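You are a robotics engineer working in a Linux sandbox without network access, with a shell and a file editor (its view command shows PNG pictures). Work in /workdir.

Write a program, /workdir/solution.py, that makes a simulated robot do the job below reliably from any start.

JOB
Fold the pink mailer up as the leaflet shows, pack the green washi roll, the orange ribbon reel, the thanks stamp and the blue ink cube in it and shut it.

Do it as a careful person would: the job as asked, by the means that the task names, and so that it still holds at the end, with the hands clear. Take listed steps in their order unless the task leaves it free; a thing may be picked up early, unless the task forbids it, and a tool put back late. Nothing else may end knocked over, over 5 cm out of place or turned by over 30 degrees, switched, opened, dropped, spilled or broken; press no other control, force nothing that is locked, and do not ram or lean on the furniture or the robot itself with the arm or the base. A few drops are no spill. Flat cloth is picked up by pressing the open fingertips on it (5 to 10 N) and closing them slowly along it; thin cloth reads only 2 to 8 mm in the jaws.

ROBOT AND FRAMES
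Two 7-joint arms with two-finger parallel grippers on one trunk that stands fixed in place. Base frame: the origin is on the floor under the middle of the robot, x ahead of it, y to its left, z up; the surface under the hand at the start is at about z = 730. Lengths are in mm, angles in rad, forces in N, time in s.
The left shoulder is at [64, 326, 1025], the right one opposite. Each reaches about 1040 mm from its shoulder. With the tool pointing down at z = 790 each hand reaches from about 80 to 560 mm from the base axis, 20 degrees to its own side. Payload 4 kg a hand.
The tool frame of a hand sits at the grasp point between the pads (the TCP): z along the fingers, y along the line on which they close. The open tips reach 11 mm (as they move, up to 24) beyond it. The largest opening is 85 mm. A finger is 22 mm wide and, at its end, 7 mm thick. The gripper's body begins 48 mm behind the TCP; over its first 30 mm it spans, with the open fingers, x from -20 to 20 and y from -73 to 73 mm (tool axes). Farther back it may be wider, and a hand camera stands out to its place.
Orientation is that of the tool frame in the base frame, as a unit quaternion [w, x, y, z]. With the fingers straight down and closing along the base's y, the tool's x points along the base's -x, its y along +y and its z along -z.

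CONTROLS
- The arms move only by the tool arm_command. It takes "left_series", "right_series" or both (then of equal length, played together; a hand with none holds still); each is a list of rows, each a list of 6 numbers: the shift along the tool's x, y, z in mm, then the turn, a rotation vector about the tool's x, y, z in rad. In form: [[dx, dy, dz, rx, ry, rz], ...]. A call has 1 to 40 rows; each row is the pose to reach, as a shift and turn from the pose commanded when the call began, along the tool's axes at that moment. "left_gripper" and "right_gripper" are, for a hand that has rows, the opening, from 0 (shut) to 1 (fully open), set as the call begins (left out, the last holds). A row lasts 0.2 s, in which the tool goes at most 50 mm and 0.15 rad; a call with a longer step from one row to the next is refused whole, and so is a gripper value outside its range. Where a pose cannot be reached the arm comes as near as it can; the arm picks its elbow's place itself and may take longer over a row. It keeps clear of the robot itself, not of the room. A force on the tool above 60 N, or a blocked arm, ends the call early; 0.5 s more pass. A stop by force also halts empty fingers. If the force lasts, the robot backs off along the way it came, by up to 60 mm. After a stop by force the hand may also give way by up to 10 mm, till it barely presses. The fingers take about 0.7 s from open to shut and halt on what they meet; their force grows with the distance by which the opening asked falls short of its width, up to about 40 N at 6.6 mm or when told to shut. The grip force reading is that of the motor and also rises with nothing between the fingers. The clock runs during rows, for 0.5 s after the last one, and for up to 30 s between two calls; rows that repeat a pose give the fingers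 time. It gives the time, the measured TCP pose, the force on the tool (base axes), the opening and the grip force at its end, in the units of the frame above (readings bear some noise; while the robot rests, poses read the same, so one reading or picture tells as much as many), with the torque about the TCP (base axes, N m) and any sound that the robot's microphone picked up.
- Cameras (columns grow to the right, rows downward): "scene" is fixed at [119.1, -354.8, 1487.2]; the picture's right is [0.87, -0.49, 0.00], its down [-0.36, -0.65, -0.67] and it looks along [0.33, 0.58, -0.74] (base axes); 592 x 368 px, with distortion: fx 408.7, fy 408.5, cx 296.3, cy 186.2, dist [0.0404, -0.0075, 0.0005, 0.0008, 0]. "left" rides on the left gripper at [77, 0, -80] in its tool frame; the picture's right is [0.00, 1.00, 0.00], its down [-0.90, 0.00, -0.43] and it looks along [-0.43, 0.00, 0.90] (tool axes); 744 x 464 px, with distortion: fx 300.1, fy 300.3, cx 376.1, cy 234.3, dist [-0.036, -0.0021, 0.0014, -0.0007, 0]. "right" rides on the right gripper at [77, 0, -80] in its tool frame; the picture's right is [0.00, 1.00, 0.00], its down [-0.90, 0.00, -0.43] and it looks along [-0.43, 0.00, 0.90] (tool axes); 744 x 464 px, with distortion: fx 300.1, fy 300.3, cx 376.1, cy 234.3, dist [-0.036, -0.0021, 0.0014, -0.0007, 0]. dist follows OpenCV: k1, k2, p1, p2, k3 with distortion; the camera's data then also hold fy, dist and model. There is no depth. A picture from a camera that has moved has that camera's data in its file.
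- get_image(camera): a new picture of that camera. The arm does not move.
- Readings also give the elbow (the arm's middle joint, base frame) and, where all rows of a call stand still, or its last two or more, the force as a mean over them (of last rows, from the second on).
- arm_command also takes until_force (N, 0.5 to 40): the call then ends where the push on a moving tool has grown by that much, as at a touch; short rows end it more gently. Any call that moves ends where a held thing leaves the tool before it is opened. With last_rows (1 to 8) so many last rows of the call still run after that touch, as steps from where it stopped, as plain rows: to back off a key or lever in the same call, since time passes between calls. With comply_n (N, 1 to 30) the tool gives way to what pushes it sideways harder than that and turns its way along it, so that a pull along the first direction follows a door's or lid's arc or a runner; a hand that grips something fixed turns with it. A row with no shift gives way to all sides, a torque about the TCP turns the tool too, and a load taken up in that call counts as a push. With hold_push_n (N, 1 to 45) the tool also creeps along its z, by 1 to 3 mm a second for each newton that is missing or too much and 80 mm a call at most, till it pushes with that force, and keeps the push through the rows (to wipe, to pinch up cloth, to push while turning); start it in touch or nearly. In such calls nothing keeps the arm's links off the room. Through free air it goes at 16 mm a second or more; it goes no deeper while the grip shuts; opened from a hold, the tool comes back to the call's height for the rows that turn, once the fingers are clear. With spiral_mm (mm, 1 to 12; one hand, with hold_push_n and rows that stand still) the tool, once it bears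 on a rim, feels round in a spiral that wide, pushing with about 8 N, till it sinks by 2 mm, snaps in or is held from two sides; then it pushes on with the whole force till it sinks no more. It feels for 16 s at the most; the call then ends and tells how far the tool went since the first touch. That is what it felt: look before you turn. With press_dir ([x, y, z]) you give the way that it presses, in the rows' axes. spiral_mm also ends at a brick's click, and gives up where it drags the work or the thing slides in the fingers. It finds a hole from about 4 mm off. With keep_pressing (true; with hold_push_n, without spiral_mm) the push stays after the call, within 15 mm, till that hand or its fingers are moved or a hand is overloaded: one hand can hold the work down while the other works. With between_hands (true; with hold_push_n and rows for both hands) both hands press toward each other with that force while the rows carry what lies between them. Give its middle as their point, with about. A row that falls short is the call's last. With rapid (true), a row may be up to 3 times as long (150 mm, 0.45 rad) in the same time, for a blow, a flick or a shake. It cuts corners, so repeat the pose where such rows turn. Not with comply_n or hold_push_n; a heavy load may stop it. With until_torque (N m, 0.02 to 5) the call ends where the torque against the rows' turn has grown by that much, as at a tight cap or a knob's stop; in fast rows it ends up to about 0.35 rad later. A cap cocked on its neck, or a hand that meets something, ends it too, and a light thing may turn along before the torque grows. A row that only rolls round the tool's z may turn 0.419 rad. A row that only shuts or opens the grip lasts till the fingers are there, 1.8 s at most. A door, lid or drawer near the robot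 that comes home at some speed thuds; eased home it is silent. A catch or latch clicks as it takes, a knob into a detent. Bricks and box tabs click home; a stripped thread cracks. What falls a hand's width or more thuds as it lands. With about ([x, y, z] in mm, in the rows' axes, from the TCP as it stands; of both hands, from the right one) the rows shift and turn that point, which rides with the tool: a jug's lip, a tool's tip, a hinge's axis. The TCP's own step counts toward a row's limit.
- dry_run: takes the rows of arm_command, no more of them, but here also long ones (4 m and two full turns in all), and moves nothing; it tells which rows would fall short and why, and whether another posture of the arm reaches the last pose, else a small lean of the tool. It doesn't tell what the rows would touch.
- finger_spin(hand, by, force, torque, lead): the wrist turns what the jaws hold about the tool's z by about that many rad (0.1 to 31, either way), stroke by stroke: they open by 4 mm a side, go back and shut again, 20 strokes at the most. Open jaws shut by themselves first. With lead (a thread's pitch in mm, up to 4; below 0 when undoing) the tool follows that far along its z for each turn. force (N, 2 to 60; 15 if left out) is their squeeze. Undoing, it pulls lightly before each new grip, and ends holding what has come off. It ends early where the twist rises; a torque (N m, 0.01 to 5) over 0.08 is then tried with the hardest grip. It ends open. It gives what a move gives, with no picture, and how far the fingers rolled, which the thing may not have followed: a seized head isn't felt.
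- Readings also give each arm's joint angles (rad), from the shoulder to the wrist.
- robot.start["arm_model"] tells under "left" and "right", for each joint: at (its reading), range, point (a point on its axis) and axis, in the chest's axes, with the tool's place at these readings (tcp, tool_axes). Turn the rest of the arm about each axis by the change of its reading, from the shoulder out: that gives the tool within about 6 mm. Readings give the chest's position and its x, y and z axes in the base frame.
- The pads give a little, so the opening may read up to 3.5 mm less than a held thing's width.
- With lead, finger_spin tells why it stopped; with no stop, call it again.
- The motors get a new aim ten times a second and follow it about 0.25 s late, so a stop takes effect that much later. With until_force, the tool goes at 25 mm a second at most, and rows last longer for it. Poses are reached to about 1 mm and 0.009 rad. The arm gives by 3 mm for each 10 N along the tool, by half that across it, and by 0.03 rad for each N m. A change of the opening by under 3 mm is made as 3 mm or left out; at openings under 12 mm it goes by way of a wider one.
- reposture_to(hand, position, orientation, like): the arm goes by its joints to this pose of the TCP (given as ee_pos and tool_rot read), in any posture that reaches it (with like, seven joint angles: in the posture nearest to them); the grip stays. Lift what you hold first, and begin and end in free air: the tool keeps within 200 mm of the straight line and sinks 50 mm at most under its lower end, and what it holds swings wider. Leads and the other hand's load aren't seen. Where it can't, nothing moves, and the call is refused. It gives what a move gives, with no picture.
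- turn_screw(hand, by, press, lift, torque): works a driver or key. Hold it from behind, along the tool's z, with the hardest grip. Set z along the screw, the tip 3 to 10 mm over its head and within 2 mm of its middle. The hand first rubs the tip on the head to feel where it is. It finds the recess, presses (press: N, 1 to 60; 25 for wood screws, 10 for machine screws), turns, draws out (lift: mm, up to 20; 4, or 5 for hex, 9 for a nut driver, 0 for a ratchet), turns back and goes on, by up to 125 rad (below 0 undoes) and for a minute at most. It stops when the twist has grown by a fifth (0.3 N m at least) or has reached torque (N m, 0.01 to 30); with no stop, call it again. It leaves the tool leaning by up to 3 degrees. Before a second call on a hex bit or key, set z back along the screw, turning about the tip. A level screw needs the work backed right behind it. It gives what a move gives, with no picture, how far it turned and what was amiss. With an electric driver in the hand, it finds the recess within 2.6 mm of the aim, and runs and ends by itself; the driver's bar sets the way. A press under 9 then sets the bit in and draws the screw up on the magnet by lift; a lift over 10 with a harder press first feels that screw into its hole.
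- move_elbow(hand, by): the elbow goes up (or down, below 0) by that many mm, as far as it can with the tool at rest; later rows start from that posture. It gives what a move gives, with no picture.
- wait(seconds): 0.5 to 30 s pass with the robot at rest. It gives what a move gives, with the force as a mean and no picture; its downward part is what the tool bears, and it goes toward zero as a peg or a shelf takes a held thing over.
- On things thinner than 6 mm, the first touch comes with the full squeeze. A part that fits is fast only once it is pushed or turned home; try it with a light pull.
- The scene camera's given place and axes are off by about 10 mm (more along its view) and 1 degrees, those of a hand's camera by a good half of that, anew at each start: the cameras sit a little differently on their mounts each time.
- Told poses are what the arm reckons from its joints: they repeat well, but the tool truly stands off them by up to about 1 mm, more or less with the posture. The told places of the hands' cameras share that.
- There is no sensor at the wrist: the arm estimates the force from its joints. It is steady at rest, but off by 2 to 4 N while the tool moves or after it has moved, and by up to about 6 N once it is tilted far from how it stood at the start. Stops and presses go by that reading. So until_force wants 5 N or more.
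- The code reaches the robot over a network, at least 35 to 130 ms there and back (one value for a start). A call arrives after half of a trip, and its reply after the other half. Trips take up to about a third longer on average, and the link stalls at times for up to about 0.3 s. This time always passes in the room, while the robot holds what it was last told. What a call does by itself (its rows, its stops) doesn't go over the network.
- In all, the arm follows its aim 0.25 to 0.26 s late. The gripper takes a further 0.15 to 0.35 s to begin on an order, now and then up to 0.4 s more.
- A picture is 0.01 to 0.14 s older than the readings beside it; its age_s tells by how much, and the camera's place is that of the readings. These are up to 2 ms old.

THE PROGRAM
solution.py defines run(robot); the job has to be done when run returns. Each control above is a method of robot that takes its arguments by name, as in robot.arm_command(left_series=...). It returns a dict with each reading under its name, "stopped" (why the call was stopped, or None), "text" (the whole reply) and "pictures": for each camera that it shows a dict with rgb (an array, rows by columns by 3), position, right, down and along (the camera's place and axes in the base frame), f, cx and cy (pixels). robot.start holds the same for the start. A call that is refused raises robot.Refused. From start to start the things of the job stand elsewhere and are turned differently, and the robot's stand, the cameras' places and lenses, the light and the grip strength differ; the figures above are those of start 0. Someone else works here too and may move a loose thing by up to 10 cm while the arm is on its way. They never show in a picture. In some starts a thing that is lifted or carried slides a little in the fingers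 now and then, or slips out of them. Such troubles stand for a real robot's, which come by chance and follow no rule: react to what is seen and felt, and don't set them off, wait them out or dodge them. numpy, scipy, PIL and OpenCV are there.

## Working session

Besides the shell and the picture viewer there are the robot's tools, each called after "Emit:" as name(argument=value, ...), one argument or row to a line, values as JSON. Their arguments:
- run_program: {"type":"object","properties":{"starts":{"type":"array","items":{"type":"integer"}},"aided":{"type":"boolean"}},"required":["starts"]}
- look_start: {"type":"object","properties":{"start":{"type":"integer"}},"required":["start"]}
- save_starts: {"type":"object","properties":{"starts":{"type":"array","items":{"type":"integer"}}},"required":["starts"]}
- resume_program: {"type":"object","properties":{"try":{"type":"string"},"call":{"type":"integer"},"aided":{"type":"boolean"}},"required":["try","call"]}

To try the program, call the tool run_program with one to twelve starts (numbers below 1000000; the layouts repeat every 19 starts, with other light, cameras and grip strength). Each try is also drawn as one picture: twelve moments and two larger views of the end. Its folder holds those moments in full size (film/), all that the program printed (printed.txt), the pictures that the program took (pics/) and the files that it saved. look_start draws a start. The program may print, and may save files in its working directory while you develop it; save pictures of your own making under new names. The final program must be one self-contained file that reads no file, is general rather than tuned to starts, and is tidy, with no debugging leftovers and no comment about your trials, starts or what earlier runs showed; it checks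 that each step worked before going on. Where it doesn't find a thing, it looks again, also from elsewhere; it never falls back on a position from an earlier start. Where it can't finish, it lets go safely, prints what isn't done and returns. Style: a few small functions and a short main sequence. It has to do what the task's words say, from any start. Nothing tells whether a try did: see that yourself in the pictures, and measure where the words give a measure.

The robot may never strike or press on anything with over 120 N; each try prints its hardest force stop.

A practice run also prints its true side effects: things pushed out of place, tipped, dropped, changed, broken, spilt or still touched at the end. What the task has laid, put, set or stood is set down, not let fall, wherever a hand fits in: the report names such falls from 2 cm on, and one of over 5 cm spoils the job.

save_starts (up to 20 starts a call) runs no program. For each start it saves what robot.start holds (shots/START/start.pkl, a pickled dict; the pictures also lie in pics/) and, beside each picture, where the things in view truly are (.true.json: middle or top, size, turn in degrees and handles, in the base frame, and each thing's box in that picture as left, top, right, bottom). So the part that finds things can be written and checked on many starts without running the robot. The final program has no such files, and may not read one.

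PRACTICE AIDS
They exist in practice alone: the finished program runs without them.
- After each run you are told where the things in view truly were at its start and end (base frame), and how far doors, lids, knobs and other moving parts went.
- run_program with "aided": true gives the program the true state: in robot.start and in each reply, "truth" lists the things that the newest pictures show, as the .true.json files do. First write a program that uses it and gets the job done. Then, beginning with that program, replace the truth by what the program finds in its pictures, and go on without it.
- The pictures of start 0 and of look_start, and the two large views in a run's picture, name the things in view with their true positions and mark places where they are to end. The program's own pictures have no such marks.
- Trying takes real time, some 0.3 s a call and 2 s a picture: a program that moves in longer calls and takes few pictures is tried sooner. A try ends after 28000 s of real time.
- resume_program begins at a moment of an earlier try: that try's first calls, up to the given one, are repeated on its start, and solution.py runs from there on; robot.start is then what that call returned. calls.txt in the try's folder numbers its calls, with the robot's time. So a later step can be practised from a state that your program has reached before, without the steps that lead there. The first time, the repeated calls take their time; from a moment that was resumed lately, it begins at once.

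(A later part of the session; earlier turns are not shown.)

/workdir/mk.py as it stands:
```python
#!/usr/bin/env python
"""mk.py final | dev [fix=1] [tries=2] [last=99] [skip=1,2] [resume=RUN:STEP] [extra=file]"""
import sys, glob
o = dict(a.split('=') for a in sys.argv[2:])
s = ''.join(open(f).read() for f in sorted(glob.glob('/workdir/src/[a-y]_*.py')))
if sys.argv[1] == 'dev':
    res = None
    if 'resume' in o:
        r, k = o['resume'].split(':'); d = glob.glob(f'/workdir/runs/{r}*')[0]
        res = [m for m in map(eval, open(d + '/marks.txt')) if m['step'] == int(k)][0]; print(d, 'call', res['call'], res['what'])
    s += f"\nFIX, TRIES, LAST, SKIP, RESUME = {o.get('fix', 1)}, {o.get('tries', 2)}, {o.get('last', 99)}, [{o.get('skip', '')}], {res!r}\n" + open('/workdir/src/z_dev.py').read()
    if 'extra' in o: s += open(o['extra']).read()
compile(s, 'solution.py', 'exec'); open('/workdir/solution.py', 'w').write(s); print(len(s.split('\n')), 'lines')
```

Emit:
resume_program(
  try="064_start327",
  call=139,
  aided=true,
)

```text
start 327: the program ran to its end; ended at 476 s after 117 calls; force stops 0; side effects: none; picture: runs/066_start327/film.png
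truly, at the start (base frame, mm): pink mailer middle [439.0, 279.0, 731.0], turned -102.0 degrees; green washi roll middle [504.0, -35.0, 743.0], turned 84.0 degrees; pink mailer inside top [443.0, 279.0, 733.0], turned -102.0 degrees; orange ribbon reel middle [596.0, -131.0, 743.0], turned -116.0 degrees; thanks stamp middle [496.0, -121.0, 743.0], turned -89.0 degrees; blue ink cube middle [604.0, -45.0, 743.0], turned -102.0 degrees; pink mailer left back ear middle [556.0, 381.0, 731.0], turned to 0.0 degrees (shut 90.0, open 0.0); pink mailer left outer wall middle [465.0, 407.0, 731.0], turned to 0.0 degrees (shut 90.0, open 0.0); pink mailer back wall middle [532.0, 260.0, 731.0], turned to -0.0 degrees (shut 90.0, open 0.0); bamboo tray middle [550.0, -83.0, 737.0], turned -96.0 degrees; pink mailer left wall top middle [472.0, 441.0, 731.0], turned to 0.0 degrees (shut 90.0, open 0.0); pink mailer left inner wall middle [479.0, 474.0, 731.0], turned to 0.0 degrees (shut 90.0, open 0.0); pink mailer left front ear middle [372.0, 420.0, 731.0], turned to -0.0 degrees (shut 90.0, open 0.0); pink mailer left lid wing middle [648.0, 349.0, 731.0], turned to 0.0 degrees (shut 90.0, open 0.0); pink mailer front wall middle [345.0, 299.0, 731.0], turned to 0.0 degrees (shut 90.0, open 0.0); pink mailer lid middle [624.0, 241.0, 731.0], turned to -0.0 degrees (shut 90.0, open 0.0)
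truly, at the end (base frame, mm): pink mailer middle [464.0, 199.0, 731.0], turned -90.0 degrees; green washi roll middle [504.0, -35.0, 743.0], turned 84.0 degrees; pink mailer inside top [468.0, 199.0, 733.0], turned -90.0 degrees; orange ribbon reel middle [596.0, -131.0, 743.0], turned -116.0 degrees; thanks stamp middle [496.0, -121.0, 743.0], turned -89.0 degrees; blue ink cube middle [604.0, -45.0, 743.0], turned -102.0 degrees; pink mailer left lid wing middle [527.0, 310.0, 858.0], turned to -0.2 degrees (shut 90.0, open 0.0); pink mailer right lid wing middle [527.0, 89.0, 858.0], turned to 0.4 degrees (shut 90.0, open 0.0); pink mailer left wall top middle [464.0, 295.0, 795.0], turned to 90.4 degrees (shut 90.0, open 0.0); pink mailer right wall top middle [464.0, 104.0, 795.0], turned to 87.9 degrees (shut 90.0, open 0.0); pink mailer left outer wall middle [464.0, 298.0, 763.0], turned to 89.6 degrees (shut 90.0, open 0.0); pink mailer right outer wall middle [464.0, 101.0, 763.0], turned to 89.6 degrees (shut 90.0, open 0.0); pink mailer left inner wall middle [464.0, 291.0, 763.0], turned to 88.9 degrees (shut 90.0, open 0.0); pink mailer right inner wall middle [464.0, 108.0, 764.0], turned to 91.4 degrees (shut 90.0, open 0.0); pink mailer tuck flap middle [524.0, 199.0, 947.0], turned to 1.0 degrees (shut 90.0, open 0.0); pink mailer left back ear middle [500.0, 294.0, 762.0], turned to 89.6 degrees (shut 90.0, open 0.0)
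truly, parts that move: pink mailer left back ear turns from 90 (shut) to 0 (open) degrees: 0 at the start, -1.2 to 136.1 on the way, 89.6 at the end; pink mailer left outer wall turns from 90 (shut) to 0 (open) degrees: 0 at the start, -0.1 to 90.5 on the way, 89.6 at the end; pink mailer back wall turns from 90 (shut) to 0 (open) degrees: -0 at the start, -0.1 to 89.4 on the way, 89.1 at the end; pink mailer left wall top turns from 90 (shut) to 0 (open) degrees: 0 at the start, -0.1 to 91.9 on the way, 90.4 at the end; pink mailer left inner wall turns from 90 (shut) to 0 (open) degrees: 0 at the start, -0.1 to 140.7 on the way, 88.9 at the end; pink mailer left front ear turns from 90 (shut) to 0 (open) degrees: -0 at the start, -0 to 138.9 on the way, 89.6 at the end; pink mailer left lid wing turns from 90 (shut) to 0 (open) degrees: 0 at the start, -0.3 to 0.6 on the way, -0.2 at the end; pink mailer front wall turns from 90 (shut) to 0 (open) degrees: 0 at the start, 0 to 130 on the way, 89.2 at the end
13 lock the right wall: 2 tries
14 lock the left wall: 2 tries
END
```

```bash
cd /workdir && ./mk.py dev fix=0 tries=4
```

```text
1218 lines
```

Emit:
run_program(
  starts=[417,402,403,406,407,409,413,411,408,436],
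  aided=true,
)

```text
start 417: the program ran to its end; ended at 627 s after 329 calls; force stops 0; side effects: none; picture: runs/067_start417/film.png
truly, at the start (base frame, mm): pink mailer middle [418.0, 205.0, 731.0], turned -121.0 degrees; green washi roll middle [334.0, -98.0, 743.0], turned 85.0 degrees; pink mailer inside top [421.0, 203.0, 733.0], turned -121.0 degrees; orange ribbon reel middle [427.0, -192.0, 743.0], turned -115.0 degrees; thanks stamp middle [327.0, -183.0, 743.0], turned -89.0 degrees; blue ink cube middle [434.0, -106.0, 743.0], turned -101.0 degrees; teal t-shirt middle [588.0, -350.0, 763.0], its own corners (two of the hem, then the upper outer ends) [[509.0, -297.0, 732.0], [684.0, -277.0, 735.0], [655.0, -345.0, 731.0], [566.0, -353.0, 731.0]], the middle of its top edge [652.0, -367.0, 732.0], 18% lying open; bamboo tray middle [380.0, -145.0, 737.0], turned -95.0 degrees; pink mailer right lid wing middle [524.0, 12.0, 731.0], turned to 0.0 degrees (shut 90.0, open 0.0); pink mailer left back ear middle [562.0, 262.0, 731.0], turned to 0.0 degrees (shut 90.0, open 0.0); pink mailer back wall middle [500.0, 155.0, 731.0], turned to -0.0 degrees (shut 90.0, open 0.0); pink mailer left outer wall middle [485.0, 316.0, 731.0], turned to 0.0 degrees (shut 90.0, open 0.0); pink mailer left wall top middle [503.0, 346.0, 731.0], turned to 0.0 degrees (shut 90.0, open 0.0); pink mailer left inner wall middle [521.0, 375.0, 731.0], turned to 0.0 degrees (shut 90.0, open 0.0); pink mailer left front ear middle [401.0, 359.0, 731.0], turned to -0.0 degrees (shut 90.0, open 0.0); pink mailer left lid wing middle [638.0, 201.0, 731.0], turned to 0.0 degrees (shut 90.0, open 0.0)
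truly, at the end (base frame, mm): pink mailer middle [453.0, 201.0, 731.0], turned -89.0 degrees; pink mailer left wall top middle [451.0, 296.0, 795.0], turned to 89.4 degrees (shut 90.0, open 0.0); pink mailer left outer wall middle [451.0, 300.0, 763.0], turned to 89.6 degrees (shut 90.0, open 0.0); pink mailer left lid wing middle [451.0, 286.0, 769.0], turned to 95.3 degrees (shut 90.0, open 0.0); pink mailer left inner wall middle [451.0, 293.0, 764.0], turned to 90.0 degrees (shut 90.0, open 0.0); pink mailer right wall top middle [455.0, 106.0, 795.0], turned to 87.2 degrees (shut 90.0, open 0.0); pink mailer lid middle [453.0, 201.0, 792.0], turned to 91.1 degrees (shut 90.0, open 0.0); pink mailer right lid wing middle [455.0, 116.0, 769.0], turned to 94.0 degrees (shut 90.0, open 0.0); pink mailer right outer wall middle [455.0, 103.0, 763.0], turned to 89.6 degrees (shut 90.0, open 0.0); pink mailer right inner wall middle [455.0, 110.0, 764.0], turned to 92.2 degrees (shut 90.0, open 0.0); pink mailer front wall middle [389.0, 200.0, 763.0], turned to 89.3 degrees (shut 90.0, open 0.0); pink mailer tuck flap middle [392.0, 200.0, 762.0], turned to 88.5 degrees (shut 90.0, open 0.0); pink mailer back wall middle [516.0, 203.0, 763.0], turned to 91.0 degrees (shut 90.0, open 0.0); bamboo tray middle [380.0, -145.0, 737.0], turned -95.0 degrees; box leaflet middle [820.0, 209.0, 863.0], turned -75.0 degrees
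truly, parts that move: pink mailer right lid wing turns from 90 (shut) to 0 (open) degrees: 0 at the start, 0 to 172 on the way, 94 at the end; pink mailer left back ear turns from 90 (shut) to 0 (open) degrees: 0 at the start, -1.3 to 137.4 on the way, 89.6 at the end; pink mailer back wall turns from 90 (shut) to 0 (open) degrees: -0 at the start, -0.1 to 91.2 on the way, 91 at the end; pink mailer left outer wall turns from 90 (shut) to 0 (open) degrees: 0 at the start, 0 to 90.5 on the way, 89.6 at the end; pink mailer left wall top turns from 90 (shut) to 0 (open) degrees: 0 at the start, 0 to 93.4 on the way, 89.4 at the end; pink mailer left inner wall turns from 90 (shut) to 0 (open) degrees: 0 at the start, -0.1 to 140.1 on the way, 90 at the end; pink mailer left front ear turns from 90 (shut) to 0 (open) degrees: -0 at the start, -0 to 140.8 on the way, 89.6 at the end; pink mailer left lid wing turns from 90 (shut) to 0 (open) degrees: 0 at the start, 0 to 172 on the way, 95.3 at the end
16 pack the things: 2 tries
END

start 402: the program ran to its end; ended at 619 s after 331 calls; force stops 0; side effects: none; picture: runs/067_start402/film.png
truly, at the start (base frame, mm): pink mailer middle [415.0, 192.0, 731.0], turned -75.0 degrees; green washi roll middle [344.0, -119.0, 743.0], turned 104.0 degrees; pink mailer inside top [419.0, 193.0, 733.0], turned -75.0 degrees; orange ribbon reel middle [461.0, -179.0, 743.0], turned -96.0 degrees; thanks stamp middle [364.0, -202.0, 743.0], turned -70.0 degrees; blue ink cube middle [441.0, -95.0, 743.0], turned -82.0 degrees; bamboo tray middle [402.0, -149.0, 737.0], turned -76.0 degrees; teal t-shirt middle [638.0, -350.0, 763.0], its own corners (two of the hem, then the upper outer ends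) [[559.0, -297.0, 732.0], [734.0, -277.0, 735.0], [705.0, -345.0, 731.0], [616.0, -353.0, 731.0]], the middle of its top edge [702.0, -367.0, 732.0], 18% lying open; pink mailer back wall middle [507.0, 218.0, 731.0], turned to -0.0 degrees (shut 90.0, open 0.0); pink mailer lid middle [598.0, 243.0, 731.0], turned to -0.0 degrees (shut 90.0, open 0.0); pink mailer right back ear middle [539.0, 98.0, 731.0], turned to 0.0 degrees (shut 90.0, open 0.0); pink mailer left back ear middle [473.0, 337.0, 731.0], turned to 0.0 degrees (shut 90.0, open 0.0); pink mailer right lid wing middle [628.0, 136.0, 731.0], turned to 0.0 degrees (shut 90.0, open 0.0); pink mailer right outer wall middle [450.0, 67.0, 731.0], turned to 0.0 degrees (shut 90.0, open 0.0); pink mailer left lid wing middle [570.0, 350.0, 731.0], turned to 0.0 degrees (shut 90.0, open 0.0); pink mailer left outer wall middle [381.0, 318.0, 731.0], turned to 0.0 degrees (shut 90.0, open 0.0)
truly, at the end (base frame, mm): pink mailer left wall top middle [454.0, 297.0, 795.0], turned to 89.4 degrees (shut 90.0, open 0.0); pink mailer left outer wall middle [454.0, 300.0, 763.0], turned to 89.6 degrees (shut 90.0, open 0.0); pink mailer left lid wing middle [454.0, 287.0, 769.0], turned to 94.4 degrees (shut 90.0, open 0.0); pink mailer left inner wall middle [454.0, 293.0, 764.0], turned to 89.9 degrees (shut 90.0, open 0.0); pink mailer right wall top middle [452.0, 107.0, 795.0], turned to 84.6 degrees (shut 90.0, open 0.0); pink mailer lid middle [453.0, 202.0, 792.0], turned to 91.1 degrees (shut 90.0, open 0.0); pink mailer right lid wing middle [452.0, 116.0, 769.0], turned to 93.7 degrees (shut 90.0, open 0.0); pink mailer right outer wall middle [452.0, 103.0, 763.0], turned to 89.6 degrees (shut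 90.0, open 0.0); pink mailer right inner wall middle [452.0, 111.0, 764.0], turned to 94.7 degrees (shut 90.0, open 0.0); pink mailer front wall middle [389.0, 203.0, 763.0], turned to 89.3 degrees (shut 90.0, open 0.0); pink mailer tuck flap middle [392.0, 203.0, 762.0], turned to 88.5 degrees (shut 90.0, open 0.0); pink mailer back wall middle [516.0, 201.0, 763.0], turned to 91.1 degrees (shut 90.0, open 0.0); bamboo tray middle [403.0, -149.0, 737.0], turned -76.0 degrees
truly, parts that move: pink mailer back wall turns from 90 (shut) to 0 (open) degrees: -0 at the start, -0.1 to 91.2 on the way, 91.1 at the end; pink mailer lid turns from 90 (shut) to 0 (open) degrees: -0 at the start, -0.5 to 91.1 on the way, 91.1 at the end; pink mailer right back ear turns from 90 (shut) to 0 (open) degrees: 0 at the start, -1.3 to 136 on the way, 89.6 at the end; pink mailer left back ear turns from 90 (shut) to 0 (open) degrees: 0 at the start, -1.3 to 135.5 on the way, 89.6 at the end; pink mailer right lid wing turns from 90 (shut) to 0 (open) degrees: 0 at the start, 0 to 172 on the way, 93.7 at the end; pink mailer right outer wall turns from 90 (shut) to 0 (open) degrees: 0 at the start, 0 to 90.5 on the way, 89.6 at the end; pink mailer left lid wing turns from 90 (shut) to 0 (open) degrees: 0 at the start, -0.4 to 172 on the way, 94.4 at the end; pink mailer left outer wall turns from 90 (shut) to 0 (open) degrees: 0 at the start, 0 to 90.5 on the way, 89.6 at the end
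END

start 403: the program ran to its end; ended at 624 s after 328 calls; force stops 0; side effects: none; picture: runs/067_start403/film.png
truly, at the start (base frame, mm): pink mailer middle [439.0, 280.0, 731.0], turned -102.0 degrees; green washi roll middle [504.0, -35.0, 743.0], turned 85.0 degrees; pink mailer inside top [442.0, 279.0, 733.0], turned -102.0 degrees; orange ribbon reel middle [596.0, -130.0, 743.0], turned -115.0 degrees; thanks stamp middle [496.0, -121.0, 743.0], turned -89.0 degrees; blue ink cube middle [604.0, -45.0, 743.0], turned -101.0 degrees; pink mailer left back ear middle [556.0, 382.0, 731.0], turned to 0.0 degrees (shut 90.0, open 0.0); pink mailer back wall middle [532.0, 260.0, 731.0], turned to -0.0 degrees (shut 90.0, open 0.0); pink mailer left outer wall middle [465.0, 407.0, 731.0], turned to 0.0 degrees (shut 90.0, open 0.0); pink mailer left lid wing middle [648.0, 349.0, 731.0], turned to 0.0 degrees (shut 90.0, open 0.0); pink mailer left wall top middle [472.0, 441.0, 731.0], turned to 0.0 degrees (shut 90.0, open 0.0); pink mailer lid middle [624.0, 241.0, 731.0], turned to -0.0 degrees (shut 90.0, open 0.0); pink mailer left inner wall middle [479.0, 475.0, 731.0], turned to 0.0 degrees (shut 90.0, open 0.0); pink mailer left front ear middle [371.0, 420.0, 731.0], turned to -0.0 degrees (shut 90.0, open 0.0); bamboo tray middle [550.0, -83.0, 737.0], turned -95.0 degrees; pink mailer front wall middle [345.0, 299.0, 731.0], turned to 0.0 degrees (shut 90.0, open 0.0)
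truly, at the end (base frame, mm): pink mailer middle [445.0, 203.0, 731.0], turned -89.0 degrees; pink mailer left wall top middle [443.0, 298.0, 795.0], turned to 89.6 degrees (shut 90.0, open 0.0); pink mailer left outer wall middle [443.0, 301.0, 763.0], turned to 89.6 degrees (shut 90.0, open 0.0); pink mailer left lid wing middle [443.0, 288.0, 769.0], turned to 95.1 degrees (shut 90.0, open 0.0); pink mailer left inner wall middle [443.0, 294.0, 764.0], turned to 89.7 degrees (shut 90.0, open 0.0); pink mailer right wall top middle [447.0, 108.0, 795.0], turned to 79.8 degrees (shut 90.0, open 0.0); pink mailer lid middle [445.0, 203.0, 792.0], turned to 91.1 degrees (shut 90.0, open 0.0); pink mailer right outer wall middle [447.0, 104.0, 763.0], turned to 89.6 degrees (shut 90.0, open 0.0); pink mailer right lid wing middle [447.0, 118.0, 769.0], turned to 94.8 degrees (shut 90.0, open 0.0); pink mailer right inner wall middle [447.0, 112.0, 765.0], turned to 99.5 degrees (shut 90.0, open 0.0); pink mailer front wall middle [380.0, 201.0, 763.0], turned to 89.2 degrees (shut 90.0, open 0.0); pink mailer tuck flap middle [384.0, 201.0, 762.0], turned to 88.5 degrees (shut 90.0, open 0.0); pink mailer back wall middle [508.0, 204.0, 763.0], turned to 91.0 degrees (shut 90.0, open 0.0); bamboo tray middle [550.0, -83.0, 737.0], turned -95.0 degrees
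truly, parts that move: pink mailer left back ear turns from 90 (shut) to 0 (open) degrees: 0 at the start, -1.3 to 136.8 on the way, 89.6 at the end; pink mailer back wall turns from 90 (shut) to 0 (open) degrees: -0 at the start, -0 to 91.2 on the way, 91 at the end; pink mailer left outer wall turns from 90 (shut) to 0 (open) degrees: 0 at the start, 0 to 90.5 on the way, 89.6 at the end; pink mailer left lid wing turns from 90 (shut) to 0 (open) degrees: 0 at the start, 0 to 172 on the way, 95.1 at the end; pink mailer left wall top turns from 90 (shut) to 0 (open) degrees: 0 at the start, 0 to 94 on the way, 89.6 at the end; pink mailer lid turns from 90 (shut) to 0 (open) degrees: -0 at the start, -0.8 to 91.1 on the way, 91.1 at the end; pink mailer left inner wall turns from 90 (shut) to 0 (open) degrees: 0 at the start, 0 to 140.4 on the way, 89.7 at the end; pink mailer left front ear turns from 90 (shut) to 0 (open) degrees: -0 at the start, -0 to 140.3 on the way, 89.6 at the end
END

start 406: the program ran to its end; ended at 608 s after 323 calls; force stops 0; side effects: none; picture: runs/067_start406/film.png
truly, at the start (base frame, mm): pink mailer middle [380.0, 278.0, 731.0], turned -79.0 degrees; green washi roll middle [324.0, -184.0, 743.0], turned -159.0 degrees; pink mailer inside top [384.0, 278.0, 733.0], turned -79.0 degrees; orange ribbon reel middle [369.0, -59.0, 743.0], turned 1.0 degrees; thanks stamp middle [405.0, -153.0, 743.0], turned 27.0 degrees; blue ink cube middle [288.0, -90.0, 743.0], turned 15.0 degrees; pink mailer back wall middle [474.0, 296.0, 731.0], turned to -0.0 degrees (shut 90.0, open 0.0); pink mailer right back ear middle [497.0, 174.0, 731.0], turned to 0.0 degrees (shut 90.0, open 0.0); pink mailer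 right lid wing middle [589.0, 206.0, 731.0], turned to 0.0 degrees (shut 90.0, open 0.0); pink mailer lid middle [566.0, 314.0, 731.0], turned to -0.0 degrees (shut 90.0, open 0.0); pink mailer right outer wall middle [405.0, 150.0, 731.0], turned to 0.0 degrees (shut 90.0, open 0.0); pink mailer right wall top middle [412.0, 116.0, 731.0], turned to 0.0 degrees (shut 90.0, open 0.0); bamboo tray middle [346.0, -121.0, 737.0], turned 21.0 degrees; pink mailer right inner wall middle [419.0, 82.0, 731.0], turned to 0.0 degrees (shut 90.0, open 0.0); pink mailer left back ear middle [449.0, 417.0, 731.0], turned to 0.0 degrees (shut 90.0, open 0.0); pink mailer tuck flap middle [655.0, 331.0, 731.0], turned to -0.0 degrees (shut 90.0, open 0.0)
truly, at the end (base frame, mm): pink mailer left wall top middle [445.0, 296.0, 795.0], turned to 88.0 degrees (shut 90.0, open 0.0); pink mailer left outer wall middle [445.0, 299.0, 763.0], turned to 89.6 degrees (shut 90.0, open 0.0); pink mailer left lid wing middle [446.0, 286.0, 769.0], turned to 95.3 degrees (shut 90.0, open 0.0); pink mailer left inner wall middle [445.0, 292.0, 764.0], turned to 91.3 degrees (shut 90.0, open 0.0); pink mailer right wall top middle [450.0, 106.0, 796.0], turned to 73.5 degrees (shut 90.0, open 0.0); pink mailer lid middle [448.0, 201.0, 792.0], turned to 91.1 degrees (shut 90.0, open 0.0); pink mailer right outer wall middle [450.0, 102.0, 763.0], turned to 89.8 degrees (shut 90.0, open 0.0); pink mailer right lid wing middle [450.0, 116.0, 769.0], turned to 95.0 degrees (shut 90.0, open 0.0); pink mailer right inner wall middle [450.0, 109.0, 765.0], turned to 105.6 degrees (shut 90.0, open 0.0); pink mailer front wall middle [383.0, 199.0, 763.0], turned to 89.3 degrees (shut 90.0, open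 0.0); pink mailer tuck flap middle [386.0, 199.0, 762.0], turned to 88.5 degrees (shut 90.0, open 0.0); pink mailer back wall middle [511.0, 202.0, 763.0], turned to 91.0 degrees (shut 90.0, open 0.0); bamboo tray middle [347.0, -121.0, 737.0], turned 21.0 degrees; teal t-shirt middle [588.0, -300.0, 763.0], its own corners (two of the hem, then the upper outer ends) [[509.0, -247.0, 732.0], [684.0, -227.0, 735.0], [655.0, -295.0, 731.0], [566.0, -303.0, 731.0]], the middle of its top edge [652.0, -317.0, 732.0], 18% lying open
truly, parts that move: pink mailer back wall turns from 90 (shut) to 0 (open) degrees: -0 at the start, -0.1 to 91.2 on the way, 91 at the end; pink mailer right back ear turns from 90 (shut) to 0 (open) degrees: 0 at the start, -1 to 136 on the way, 89.6 at the end; pink mailer right lid wing turns from 90 (shut) to 0 (open) degrees: 0 at the start, 0 to 172 on the way, 95 at the end; pink mailer lid turns from 90 (shut) to 0 (open) degrees: -0 at the start, -0.6 to 91.1 on the way, 91.1 at the end; pink mailer right outer wall turns from 90 (shut) to 0 (open) degrees: 0 at the start, -0.1 to 90.5 on the way, 89.8 at the end; pink mailer right wall top turns from 90 (shut) to 0 (open) degrees: 0 at the start, -0.4 to 79.9 on the way, 73.5 at the end; pink mailer right inner wall turns from 90 (shut) to 0 (open) degrees: 0 at the start, 0 to 141.8 on the way, 105.6 at the end; pink mailer left back ear turns from 90 (shut) to 0 (open) degrees: 0 at the start, -1 to 136.3 on the way, 89.6 at the end
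END

start 407: the program ran to its end; ended at 607 s after 323 calls; force stops 0; side effects: none; picture: runs/067_start407/film.png
truly, at the start (base frame, mm): pink mailer middle [396.0, 228.0, 731.0], turned -106.0 degrees; green washi roll middle [339.0, -98.0, 743.0], turned 81.0 degrees; pink mailer inside top [400.0, 227.0, 733.0], turned -106.0 degrees; orange ribbon reel middle [424.0, -199.0, 743.0], turned -119.0 degrees; thanks stamp middle [325.0, -182.0, 743.0], turned -93.0 degrees; blue ink cube middle [438.0, -114.0, 743.0], turned -105.0 degrees; pink mailer back wall middle [488.0, 203.0, 731.0], turned to -0.0 degrees (shut 90.0, open 0.0); pink mailer lid middle [578.0, 178.0, 731.0], turned to -0.0 degrees (shut 90.0, open 0.0); pink mailer right back ear middle [453.0, 84.0, 731.0], turned to 0.0 degrees (shut 90.0, open 0.0); pink mailer right lid wing middle [550.0, 71.0, 731.0], turned to 0.0 degrees (shut 90.0, open 0.0); pink mailer left back ear middle [520.0, 322.0, 731.0], turned to 0.0 degrees (shut 90.0, open 0.0); pink mailer left lid wing middle [609.0, 284.0, 731.0], turned to 0.0 degrees (shut 90.0, open 0.0); pink mailer tuck flap middle [665.0, 154.0, 731.0], turned to -0.0 degrees (shut 90.0, open 0.0); pink mailer right outer wall middle [361.0, 103.0, 731.0], turned to 0.0 degrees (shut 90.0, open 0.0); pink mailer left outer wall middle [431.0, 354.0, 731.0], turned to 0.0 degrees (shut 90.0, open 0.0); bamboo tray middle [382.0, -148.0, 737.0], turned -99.0 degrees
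truly, at the end (base frame, mm): pink mailer left wall top middle [444.0, 297.0, 795.0], turned to 86.1 degrees (shut 90.0, open 0.0); pink mailer left outer wall middle [444.0, 300.0, 763.0], turned to 89.6 degrees (shut 90.0, open 0.0); pink mailer left lid wing middle [445.0, 287.0, 769.0], turned to 93.3 degrees (shut 90.0, open 0.0); pink mailer left inner wall middle [445.0, 293.0, 764.0], turned to 93.2 degrees (shut 90.0, open 0.0); pink mailer right wall top middle [447.0, 106.0, 795.0], turned to 82.8 degrees (shut 90.0, open 0.0); pink mailer lid middle [446.0, 201.0, 792.0], turned to 91.1 degrees (shut 90.0, open 0.0); pink mailer right lid wing middle [447.0, 116.0, 769.0], turned to 92.8 degrees (shut 90.0, open 0.0); pink mailer right outer wall middle [447.0, 103.0, 763.0], turned to 89.6 degrees (shut 90.0, open 0.0); pink mailer right inner wall middle [447.0, 110.0, 764.0], turned to 96.5 degrees (shut 90.0, open 0.0); pink mailer front wall middle [381.0, 201.0, 763.0], turned to 89.3 degrees (shut 90.0, open 0.0); pink mailer tuck flap middle [384.0, 201.0, 762.0], turned to 88.5 degrees (shut 90.0, open 0.0); pink mailer back wall middle [509.0, 202.0, 763.0], turned to 91.1 degrees (shut 90.0, open 0.0); bamboo tray middle [382.0, -148.0, 737.0], turned -99.0 degrees
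truly, parts that move: pink mailer back wall turns from 90 (shut) to 0 (open) degrees: -0 at the start, -0.1 to 91.2 on the way, 91.1 at the end; pink mailer lid turns from 90 (shut) to 0 (open) degrees: -0 at the start, -0.5 to 91.1 on the way, 91.1 at the end; pink mailer right back ear turns from 90 (shut) to 0 (open) degrees: 0 at the start, -1.4 to 138.3 on the way, 89.6 at the end; pink mailer right lid wing turns from 90 (shut) to 0 (open) degrees: 0 at the start, 0 to 172 on the way, 92.8 at the end; pink mailer left back ear turns from 90 (shut) to 0 (open) degrees: 0 at the start, -1.4 to 136.1 on the way, 89.6 at the end; pink mailer left lid wing turns from 90 (shut) to 0 (open) degrees: 0 at the start, -0.7 to 172 on the way, 93.3 at the end; pink mailer tuck flap turns from 90 (shut) to 0 (open) degrees: -0 at the start, -0 to 124 on the way, 88.5 at the end; pink mailer right outer wall turns from 90 (shut) to 0 (open) degrees: 0 at the start, 0 to 90.5 on the way, 89.6 at the end
END

start 409: the program ran to its end; ended at 659 s after 336 calls; force stops 0; side effects: none; picture: runs/067_start409/film.png
truly, at the start (base frame, mm): pink mailer middle [436.0, 158.0, 731.0], turned -109.0 degrees; green washi roll middle [335.0, -298.0, 743.0], turned -175.0 degrees; pink mailer inside top [440.0, 157.0, 733.0], turned -109.0 degrees; orange ribbon reel middle [412.0, -191.0, 743.0], turned -15.0 degrees; thanks stamp middle [421.0, -291.0, 743.0], turned 11.0 degrees; blue ink cube middle [327.0, -198.0, 743.0], turned -1.0 degrees; teal t-shirt middle [638.0, -399.0, 763.0], its own corners (two of the hem, then the upper outer ends) [[559.0, -347.0, 732.0], [734.0, -326.0, 735.0], [705.0, -395.0, 731.0], [617.0, -403.0, 731.0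]], the middle of its top edge [702.0, -416.0, 732.0], 18% lying open; pink mailer back wall middle [527.0, 127.0, 731.0], turned to -0.0 degrees (shut 90.0, open 0.0); pink mailer right outer wall middle [394.0, 35.0, 731.0], turned to 0.0 degrees (shut 90.0, open 0.0); pink mailer right back ear middle [485.0, 10.0, 731.0], turned to 0.0 degrees (shut 90.0, open 0.0); pink mailer right wall top middle [382.0, 2.0, 731.0], turned to 0.0 degrees (shut 90.0, open 0.0); pink mailer front wall middle [346.0, 189.0, 731.0], turned to 0.0 degrees (shut 90.0, open 0.0); pink mailer right front ear middle [307.0, 72.0, 731.0], turned to -0.0 degrees (shut 90.0, open 0.0); pink mailer right inner wall middle [371.0, -30.0, 731.0], turned to 0.0 degrees (shut 90.0, open 0.0); pink mailer lid middle [615.0, 96.0, 731.0], turned to -0.0 degrees (shut 90.0, open 0.0); pink mailer left outer wall middle [479.0, 281.0, 731.0], turned to 0.0 degrees (shut 90.0, open 0.0)
truly, at the end (base frame, mm): pink mailer middle [451.0, 199.0, 731.0], turned -89.0 degrees; pink mailer left wall top middle [449.0, 294.0, 795.0], turned to 89.0 degrees (shut 90.0, open 0.0); pink mailer left outer wall middle [449.0, 297.0, 763.0], turned to 89.6 degrees (shut 90.0, open 0.0); pink mailer left lid wing middle [450.0, 284.0, 769.0], turned to 93.8 degrees (shut 90.0, open 0.0); pink mailer left inner wall middle [449.0, 290.0, 764.0], turned to 90.3 degrees (shut 90.0, open 0.0); pink mailer right wall top middle [453.0, 103.0, 795.0], turned to 84.5 degrees (shut 90.0, open 0.0); pink mailer lid middle [451.0, 199.0, 792.0], turned to 91.0 degrees (shut 90.0, open 0.0); pink mailer right lid wing middle [452.0, 113.0, 769.0], turned to 94.0 degrees (shut 90.0, open 0.0); pink mailer right outer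 wall middle [453.0, 100.0, 763.0], turned to 89.6 degrees (shut 90.0, open 0.0); pink mailer right inner wall middle [453.0, 107.0, 764.0], turned to 94.8 degrees (shut 90.0, open 0.0); pink mailer front wall middle [387.0, 198.0, 763.0], turned to 89.3 degrees (shut 90.0, open 0.0); pink mailer tuck flap middle [390.0, 198.0, 762.0], turned to 88.6 degrees (shut 90.0, open 0.0); pink mailer back wall middle [514.0, 200.0, 763.0], turned to 91.1 degrees (shut 90.0, open 0.0); bamboo tray middle [374.0, -245.0, 737.0], turned 5.0 degrees
truly, parts that move: pink mailer back wall turns from 90 (shut) to 0 (open) degrees: -0 at the start, -0.1 to 91.2 on the way, 91.1 at the end; pink mailer right outer wall turns from 90 (shut) to 0 (open) degrees: 0 at the start, -0.1 to 90.5 on the way, 89.6 at the end; pink mailer right back ear turns from 90 (shut) to 0 (open) degrees: 0 at the start, -1.2 to 136.8 on the way, 89.6 at the end; pink mailer right wall top turns from 90 (shut) to 0 (open) degrees: 0 at the start, -0.4 to 90.6 on the way, 84.5 at the end; pink mailer front wall turns from 90 (shut) to 0 (open) degrees: 0 at the start, 0 to 129.8 on the way, 89.3 at the end; pink mailer right front ear turns from 90 (shut) to 0 (open) degrees: -0 at the start, -0 to 139.2 on the way, 89.6 at the end; pink mailer right inner wall turns from 90 (shut) to 0 (open) degrees: 0 at the start, 0 to 140.7 on the way, 94.8 at the end; pink mailer lid turns from 90 (shut) to 0 (open) degrees: -0 at the start, -0 to 91.1 on the way, 91 at the end
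16 pack the things: 2 tries
END

start 413: the program ran to its end; ended at 595 s after 329 calls; force stops 0; side effects: none; picture: runs/067_start413/film.png
truly, at the start (base frame, mm): pink mailer middle [355.0, 267.0, 731.0], turned -81.0 degrees; green washi roll middle [432.0, -180.0, 743.0], turned -162.0 degrees; pink mailer inside top [359.0, 267.0, 733.0], turned -81.0 degrees; orange ribbon reel middle [482.0, -58.0, 743.0], turned -2.0 degrees; thanks stamp middle [514.0, -153.0, 743.0], turned 24.0 degrees; blue ink cube middle [400.0, -85.0, 743.0], turned 12.0 degrees; pink mailer lid middle [543.0, 296.0, 731.0], turned to 0.0 degrees (shut 90.0, open 0.0); pink mailer back wall middle [450.0, 282.0, 731.0], turned to -0.0 degrees (shut 90.0, open 0.0); pink mailer left lid wing middle [527.0, 406.0, 731.0], turned to 0.0 degrees (shut 90.0, open 0.0); pink mailer tuck flap middle [632.0, 310.0, 731.0], turned to -0.0 degrees (shut 90.0, open 0.0); pink mailer left back ear middle [429.0, 404.0, 731.0], turned to 0.0 degrees (shut 90.0, open 0.0); pink mailer right lid wing middle [561.0, 187.0, 731.0], turned to 0.0 degrees (shut 90.0, open 0.0); pink mailer right back ear middle [468.0, 159.0, 731.0], turned to 0.0 degrees (shut 90.0, open 0.0); bamboo tray middle [457.0, -119.0, 737.0], turned 18.0 degrees; pink mailer left outer wall middle [335.0, 395.0, 731.0], turned to 0.0 degrees (shut 90.0, open 0.0); pink mailer left wall top middle [330.0, 430.0, 731.0], turned to 0.0 degrees (shut 90.0, open 0.0)
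truly, at the end (base frame, mm): pink mailer left wall top middle [453.0, 298.0, 795.0], turned to 88.9 degrees (shut 90.0, open 0.0); pink mailer left outer wall middle [453.0, 301.0, 763.0], turned to 89.6 degrees (shut 90.0, open 0.0); pink mailer left lid wing middle [453.0, 287.0, 769.0], turned to 95.8 degrees (shut 90.0, open 0.0); pink mailer left inner wall middle [453.0, 294.0, 764.0], turned to 90.5 degrees (shut 90.0, open 0.0); pink mailer right wall top middle [454.0, 107.0, 795.0], turned to 87.7 degrees (shut 90.0, open 0.0); pink mailer lid middle [454.0, 203.0, 792.0], turned to 91.1 degrees (shut 90.0, open 0.0); pink mailer right outer wall middle [454.0, 104.0, 763.0], turned to 89.6 degrees (shut 90.0, open 0.0); pink mailer right lid wing middle [454.0, 118.0, 769.0], turned to 95.1 degrees (shut 90.0, open 0.0); pink mailer right inner wall middle [454.0, 111.0, 764.0], turned to 91.7 degrees (shut 90.0, open 0.0); pink mailer front wall middle [389.0, 202.0, 763.0], turned to 89.3 degrees (shut 90.0, open 0.0); pink mailer tuck flap middle [392.0, 202.0, 762.0], turned to 88.5 degrees (shut 90.0, open 0.0); pink mailer back wall middle [517.0, 203.0, 763.0], turned to 91.0 degrees (shut 90.0, open 0.0); bamboo tray middle [457.0, -119.0, 737.0], turned 18.0 degrees
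truly, parts that move: pink mailer lid turns from 90 (shut) to 0 (open) degrees: 0 at the start, -1.9 to 91.1 on the way, 91.1 at the end; pink mailer back wall turns from 90 (shut) to 0 (open) degrees: -0 at the start, -0.1 to 91.2 on the way, 91 at the end; pink mailer left lid wing turns from 90 (shut) to 0 (open) degrees: 0 at the start, -0.3 to 172 on the way, 95.8 at the end; pink mailer tuck flap turns from 90 (shut) to 0 (open) degrees: -0 at the start, -0 to 120.2 on the way, 88.5 at the end; pink mailer left back ear turns from 90 (shut) to 0 (open) degrees: 0 at the start, -1.3 to 135.3 on the way, 89.6 at the end; pink mailer right lid wing turns from 90 (shut) to 0 (open) degrees: 0 at the start, 0 to 172 on the way, 95.1 at the end; pink mailer right back ear turns from 90 (shut) to 0 (open) degrees: 0 at the start, -1.3 to 135.6 on the way, 89.6 at the end; pink mailer left outer wall turns from 90 (shut) to 0 (open) degrees: 0 at the start, -0.1 to 90.5 on the way, 89.6 at the end
END

start 411: the program ran to its end; ended at 615 s after 332 calls; force stops 0; side effects: none; picture: runs/067_start411/film.png
truly, at the start (base frame, mm): pink mailer middle [400.0, 142.0, 731.0], turned -58.0 degrees; green washi roll middle [327.0, -138.0, 743.0], turned 90.0 degrees; pink mailer inside top [403.0, 144.0, 733.0], turned -58.0 degrees; orange ribbon reel middle [426.0, -225.0, 743.0], turned -110.0 degrees; thanks stamp middle [326.0, -224.0, 743.0], turned -84.0 degrees; blue ink cube middle [427.0, -139.0, 743.0], turned -96.0 degrees; teal t-shirt middle [588.0, -399.0, 763.0], its own corners (two of the hem, then the upper outer ends) [[509.0, -347.0, 732.0], [684.0, -326.0, 735.0], [655.0, -395.0, 731.0], [567.0, -403.0, 731.0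]], the middle of its top edge [652.0, -416.0, 732.0], 18% lying open; pink mailer back wall middle [481.0, 192.0, 731.0], turned to -0.0 degrees (shut 90.0, open 0.0); pink mailer lid middle [561.0, 242.0, 731.0], turned to -0.0 degrees (shut 90.0, open 0.0); pink mailer right back ear middle [545.0, 86.0, 731.0], turned to 0.0 degrees (shut 90.0, open 0.0); pink mailer right lid wing middle [620.0, 148.0, 731.0], turned to 0.0 degrees (shut 90.0, open 0.0); pink mailer left back ear middle [415.0, 297.0, 731.0], turned to 0.0 degrees (shut 90.0, open 0.0); pink mailer right outer wall middle [468.0, 32.0, 731.0], turned to 0.0 degrees (shut 90.0, open 0.0); pink mailer left lid wing middle [504.0, 336.0, 731.0], turned to 0.0 degrees (shut 90.0, open 0.0); pink mailer tuck flap middle [638.0, 289.0, 731.0], turned to -0.0 degrees (shut 90.0, open 0.0); bamboo tray middle [377.0, -182.0, 737.0], turned -90.0 degrees
truly, at the end (base frame, mm): pink mailer left wall top middle [449.0, 296.0, 795.0], turned to 88.9 degrees (shut 90.0, open 0.0); pink mailer left outer wall middle [449.0, 300.0, 763.0], turned to 89.6 degrees (shut 90.0, open 0.0); pink mailer left lid wing middle [449.0, 287.0, 769.0], turned to 93.0 degrees (shut 90.0, open 0.0); pink mailer left inner wall middle [449.0, 292.0, 764.0], turned to 90.4 degrees (shut 90.0, open 0.0); pink mailer right wall top middle [449.0, 106.0, 795.0], turned to 86.0 degrees (shut 90.0, open 0.0); pink mailer lid middle [449.0, 201.0, 792.0], turned to 91.0 degrees (shut 90.0, open 0.0); pink mailer right lid wing middle [449.0, 116.0, 769.0], turned to 94.5 degrees (shut 90.0, open 0.0); pink mailer right outer wall middle [449.0, 102.0, 763.0], turned to 89.6 degrees (shut 90.0, open 0.0); pink mailer right inner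 wall middle [449.0, 110.0, 764.0], turned to 93.3 degrees (shut 90.0, open 0.0); pink mailer front wall middle [384.0, 201.0, 763.0], turned to 89.3 degrees (shut 90.0, open 0.0); pink mailer tuck flap middle [387.0, 201.0, 762.0], turned to 88.6 degrees (shut 90.0, open 0.0); pink mailer back wall middle [512.0, 201.0, 763.0], turned to 91.1 degrees (shut 90.0, open 0.0); bamboo tray middle [376.0, -183.0, 737.0], turned -91.0 degrees
truly, parts that move: pink mailer back wall turns from 90 (shut) to 0 (open) degrees: -0 at the start, -0.1 to 91.2 on the way, 91.1 at the end; pink mailer lid turns from 90 (shut) to 0 (open) degrees: -0 at the start, -0.3 to 91 on the way, 91 at the end; pink mailer right back ear turns from 90 (shut) to 0 (open) degrees: 0 at the start, -1.4 to 137.3 on the way, 89.6 at the end; pink mailer right lid wing turns from 90 (shut) to 0 (open) degrees: 0 at the start, 0 to 172 on the way, 94.5 at the end; pink mailer left back ear turns from 90 (shut) to 0 (open) degrees: 0 at the start, -1.4 to 135.8 on the way, 89.6 at the end; pink mailer right outer wall turns from 90 (shut) to 0 (open) degrees: 0 at the start, -0.1 to 90.5 on the way, 89.6 at the end; pink mailer left lid wing turns from 90 (shut) to 0 (open) degrees: 0 at the start, -0.5 to 172 on the way, 93 at the end; pink mailer tuck flap turns from 90 (shut) to 0 (open) degrees: -0 at the start, -0 to 118.2 on the way, 88.6 at the end
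16 pack the things: 2 tries
END

start 408: the program ran to its end; ended at 652 s after 326 calls; force stops 0; side effects: none; picture: runs/067_start408/film.png
truly, at the start (base frame, mm): pink mailer middle [407.0, 60.0, 731.0], turned -109.0 degrees; green washi roll middle [322.0, -369.0, 743.0], turned 170.0 degrees; pink mailer inside top [411.0, 59.0, 733.0], turned -109.0 degrees; orange ribbon reel middle [425.0, -286.0, 743.0], turned -30.0 degrees; thanks stamp middle [407.0, -384.0, 743.0], turned -4.0 degrees; blue ink cube middle [340.0, -271.0, 743.0], turned -16.0 degrees; pink mailer right outer wall middle [364.0, -63.0, 731.0], turned to 0.0 degrees (shut 90.0, open 0.0); pink mailer front wall middle [317.0, 91.0, 731.0], turned to 0.0 degrees (shut 90.0, open 0.0); pink mailer right front ear middle [277.0, -26.0, 731.0], turned to -0.0 degrees (shut 90.0, open 0.0); pink mailer right wall top middle [353.0, -96.0, 731.0], turned to 0.0 degrees (shut 90.0, open 0.0); pink mailer back wall middle [497.0, 29.0, 731.0], turned to -0.0 degrees (shut 90.0, open 0.0); pink mailer right back ear middle [455.0, -87.0, 731.0], turned to 0.0 degrees (shut 90.0, open 0.0); teal t-shirt middle [638.0, -449.0, 763.0], its own corners (two of the hem, then the upper outer ends) [[559.0, -397.0, 732.0], [734.0, -376.0, 735.0], [705.0, -445.0, 731.0], [617.0, -453.0, 731.0]], the middle of its top edge [702.0, -466.0, 732.0], 18% lying open; pink mailer right inner wall middle [342.0, -128.0, 731.0], turned to 0.0 degrees (shut 90.0, open 0.0); pink mailer left outer wall middle [450.0, 183.0, 731.0], turned to 0.0 degrees (shut 90.0, open 0.0); pink mailer left front ear middle [358.0, 208.0, 731.0], turned to -0.0 degrees (shut 90.0, open 0.0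)
truly, at the end (base frame, mm): pink mailer left wall top middle [448.0, 300.0, 795.0], turned to 89.0 degrees (shut 90.0, open 0.0); pink mailer left outer wall middle [448.0, 304.0, 763.0], turned to 89.6 degrees (shut 90.0, open 0.0); pink mailer left lid wing middle [448.0, 290.0, 769.0], turned to 94.5 degrees (shut 90.0, open 0.0); pink mailer left inner wall middle [448.0, 296.0, 764.0], turned to 90.4 degrees (shut 90.0, open 0.0); pink mailer right wall top middle [453.0, 110.0, 795.0], turned to 76.0 degrees (shut 90.0, open 0.0); pink mailer lid middle [451.0, 205.0, 792.0], turned to 90.9 degrees (shut 90.0, open 0.0); pink mailer right lid wing middle [453.0, 120.0, 769.0], turned to 94.8 degrees (shut 90.0, open 0.0); pink mailer right outer wall middle [453.0, 107.0, 763.0], turned to 89.7 degrees (shut 90.0, open 0.0); pink mailer right inner wall middle [453.0, 114.0, 765.0], turned to 103.2 degrees (shut 90.0, open 0.0); pink mailer front wall middle [386.0, 203.0, 763.0], turned to 89.2 degrees (shut 90.0, open 0.0); pink mailer tuck flap middle [389.0, 203.0, 762.0], turned to 88.7 degrees (shut 90.0, open 0.0); pink mailer back wall middle [514.0, 207.0, 763.0], turned to 91.2 degrees (shut 90.0, open 0.0); bamboo tray middle [373.0, -328.0, 737.0], turned -10.0 degrees
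truly, parts that move: pink mailer right outer wall turns from 90 (shut) to 0 (open) degrees: 0 at the start, -0.1 to 90.5 on the way, 89.7 at the end; pink mailer front wall turns from 90 (shut) to 0 (open) degrees: 0 at the start, 0 to 129.4 on the way, 89.2 at the end; pink mailer right front ear turns from 90 (shut) to 0 (open) degrees: -0 at the start, -0 to 139.1 on the way, 89.6 at the end; pink mailer right wall top turns from 90 (shut) to 0 (open) degrees: 0 at the start, -0.6 to 83.1 on the way, 76 at the end; pink mailer back wall turns from 90 (shut) to 0 (open) degrees: -0 at the start, -0.1 to 91.2 on the way, 91.2 at the end; pink mailer right back ear turns from 90 (shut) to 0 (open) degrees: 0 at the start, -1.3 to 138.8 on the way, 89.6 at the end; pink mailer right inner wall turns from 90 (shut) to 0 (open) degrees: 0 at the start, 0 to 154.8 on the way, 103.2 at the end; pink mailer left outer wall turns from 90 (shut) to 0 (open) degrees: 0 at the start, 0 to 90.5 on the way, 89.6 at the end
END

start 436: the program ran to its end; ended at 664 s after 356 calls; force stops 1, the hardest at 60 N; side effects: none; picture: runs/067_start436/film.png
truly, at the start (base frame, mm): pink mailer middle [418.0, 205.0, 731.0], turned -121.0 degrees; green washi roll middle [334.0, -97.0, 743.0], turned 85.0 degrees; pink mailer inside top [421.0, 203.0, 733.0], turned -121.0 degrees; orange ribbon reel middle [427.0, -191.0, 743.0], turned -115.0 degrees; thanks stamp middle [327.0, -183.0, 743.0], turned -89.0 degrees; blue ink cube middle [434.0, -106.0, 743.0], turned -101.0 degrees; bamboo tray middle [380.0, -144.0, 737.0], turned -95.0 degrees; teal t-shirt middle [588.0, -349.0, 763.0], its own corners (two of the hem, then the upper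 outer ends) [[509.0, -297.0, 732.0], [684.0, -276.0, 735.0], [655.0, -345.0, 731.0], [567.0, -353.0, 731.0]], the middle of its top edge [652.0, -366.0, 732.0], 18% lying open; pink mailer right lid wing middle [524.0, 12.0, 731.0], turned to 0.0 degrees (shut 90.0, open 0.0); pink mailer back wall middle [500.0, 156.0, 731.0], turned to -0.0 degrees (shut 90.0, open 0.0); pink mailer lid middle [580.0, 107.0, 731.0], turned to -0.0 degrees (shut 90.0, open 0.0); pink mailer left back ear middle [562.0, 262.0, 731.0], turned to 0.0 degrees (shut 90.0, open 0.0); pink mailer left lid wing middle [638.0, 201.0, 731.0], turned to 0.0 degrees (shut 90.0, open 0.0); pink mailer right back ear middle [435.0, 50.0, 731.0], turned to 0.0 degrees (shut 90.0, open 0.0); pink mailer left outer wall middle [485.0, 316.0, 731.0], turned to 0.0 degrees (shut 90.0, open 0.0); pink mailer left wall top middle [503.0, 346.0, 731.0], turned to 0.0 degrees (shut 90.0, open 0.0)
truly, at the end (base frame, mm): pink mailer middle [455.0, 199.0, 731.0], turned -89.0 degrees; pink mailer left wall top middle [452.0, 294.0, 795.0], turned to 89.1 degrees (shut 90.0, open 0.0); pink mailer left outer wall middle [452.0, 298.0, 763.0], turned to 89.6 degrees (shut 90.0, open 0.0); pink mailer left lid wing middle [453.0, 284.0, 769.0], turned to 94.7 degrees (shut 90.0, open 0.0); pink mailer left inner wall middle [452.0, 290.0, 764.0], turned to 90.3 degrees (shut 90.0, open 0.0); pink mailer right wall top middle [457.0, 104.0, 795.0], turned to 87.6 degrees (shut 90.0, open 0.0); pink mailer lid middle [455.0, 199.0, 792.0], turned to 91.0 degrees (shut 90.0, open 0.0); pink mailer right lid wing middle [457.0, 114.0, 769.0], turned to 95.2 degrees (shut 90.0, open 0.0); pink mailer right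 outer wall middle [457.0, 101.0, 763.0], turned to 89.6 degrees (shut 90.0, open 0.0); pink mailer right inner wall middle [457.0, 108.0, 764.0], turned to 91.7 degrees (shut 90.0, open 0.0); pink mailer front wall middle [390.0, 198.0, 763.0], turned to 89.2 degrees (shut 90.0, open 0.0); pink mailer tuck flap middle [393.0, 198.0, 762.0], turned to 88.6 degrees (shut 90.0, open 0.0); pink mailer back wall middle [518.0, 201.0, 763.0], turned to 91.1 degrees (shut 90.0, open 0.0); bamboo tray middle [380.0, -144.0, 737.0], turned -95.0 degrees; box leaflet middle [820.0, 209.0, 863.0], turned -75.0 degrees
truly, parts that move: pink mailer right lid wing turns from 90 (shut) to 0 (open) degrees: 0 at the start, 0 to 172 on the way, 95.2 at the end; pink mailer back wall turns from 90 (shut) to 0 (open) degrees: -0 at the start, -0.1 to 91.2 on the way, 91.1 at the end; pink mailer lid turns from 90 (shut) to 0 (open) degrees: -0 at the start, -1.5 to 91 on the way, 91 at the end; pink mailer left back ear turns from 90 (shut) to 0 (open) degrees: 0 at the start, -1.3 to 136.2 on the way, 89.6 at the end; pink mailer left lid wing turns from 90 (shut) to 0 (open) degrees: 0 at the start, 0 to 172 on the way, 94.7 at the end; pink mailer right back ear turns from 90 (shut) to 0 (open) degrees: 0 at the start, -1.3 to 137 on the way, 89.6 at the end; pink mailer left outer wall turns from 90 (shut) to 0 (open) degrees: 0 at the start, 0 to 90.5 on the way, 89.6 at the end; pink mailer left wall top turns from 90 (shut) to 0 (open) degrees: 0 at the start, 0 to 93.9 on the way, 89.1 at the end
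1 lift the front wall: 2 tries
11 bend the right wall: 2 tries
END
```

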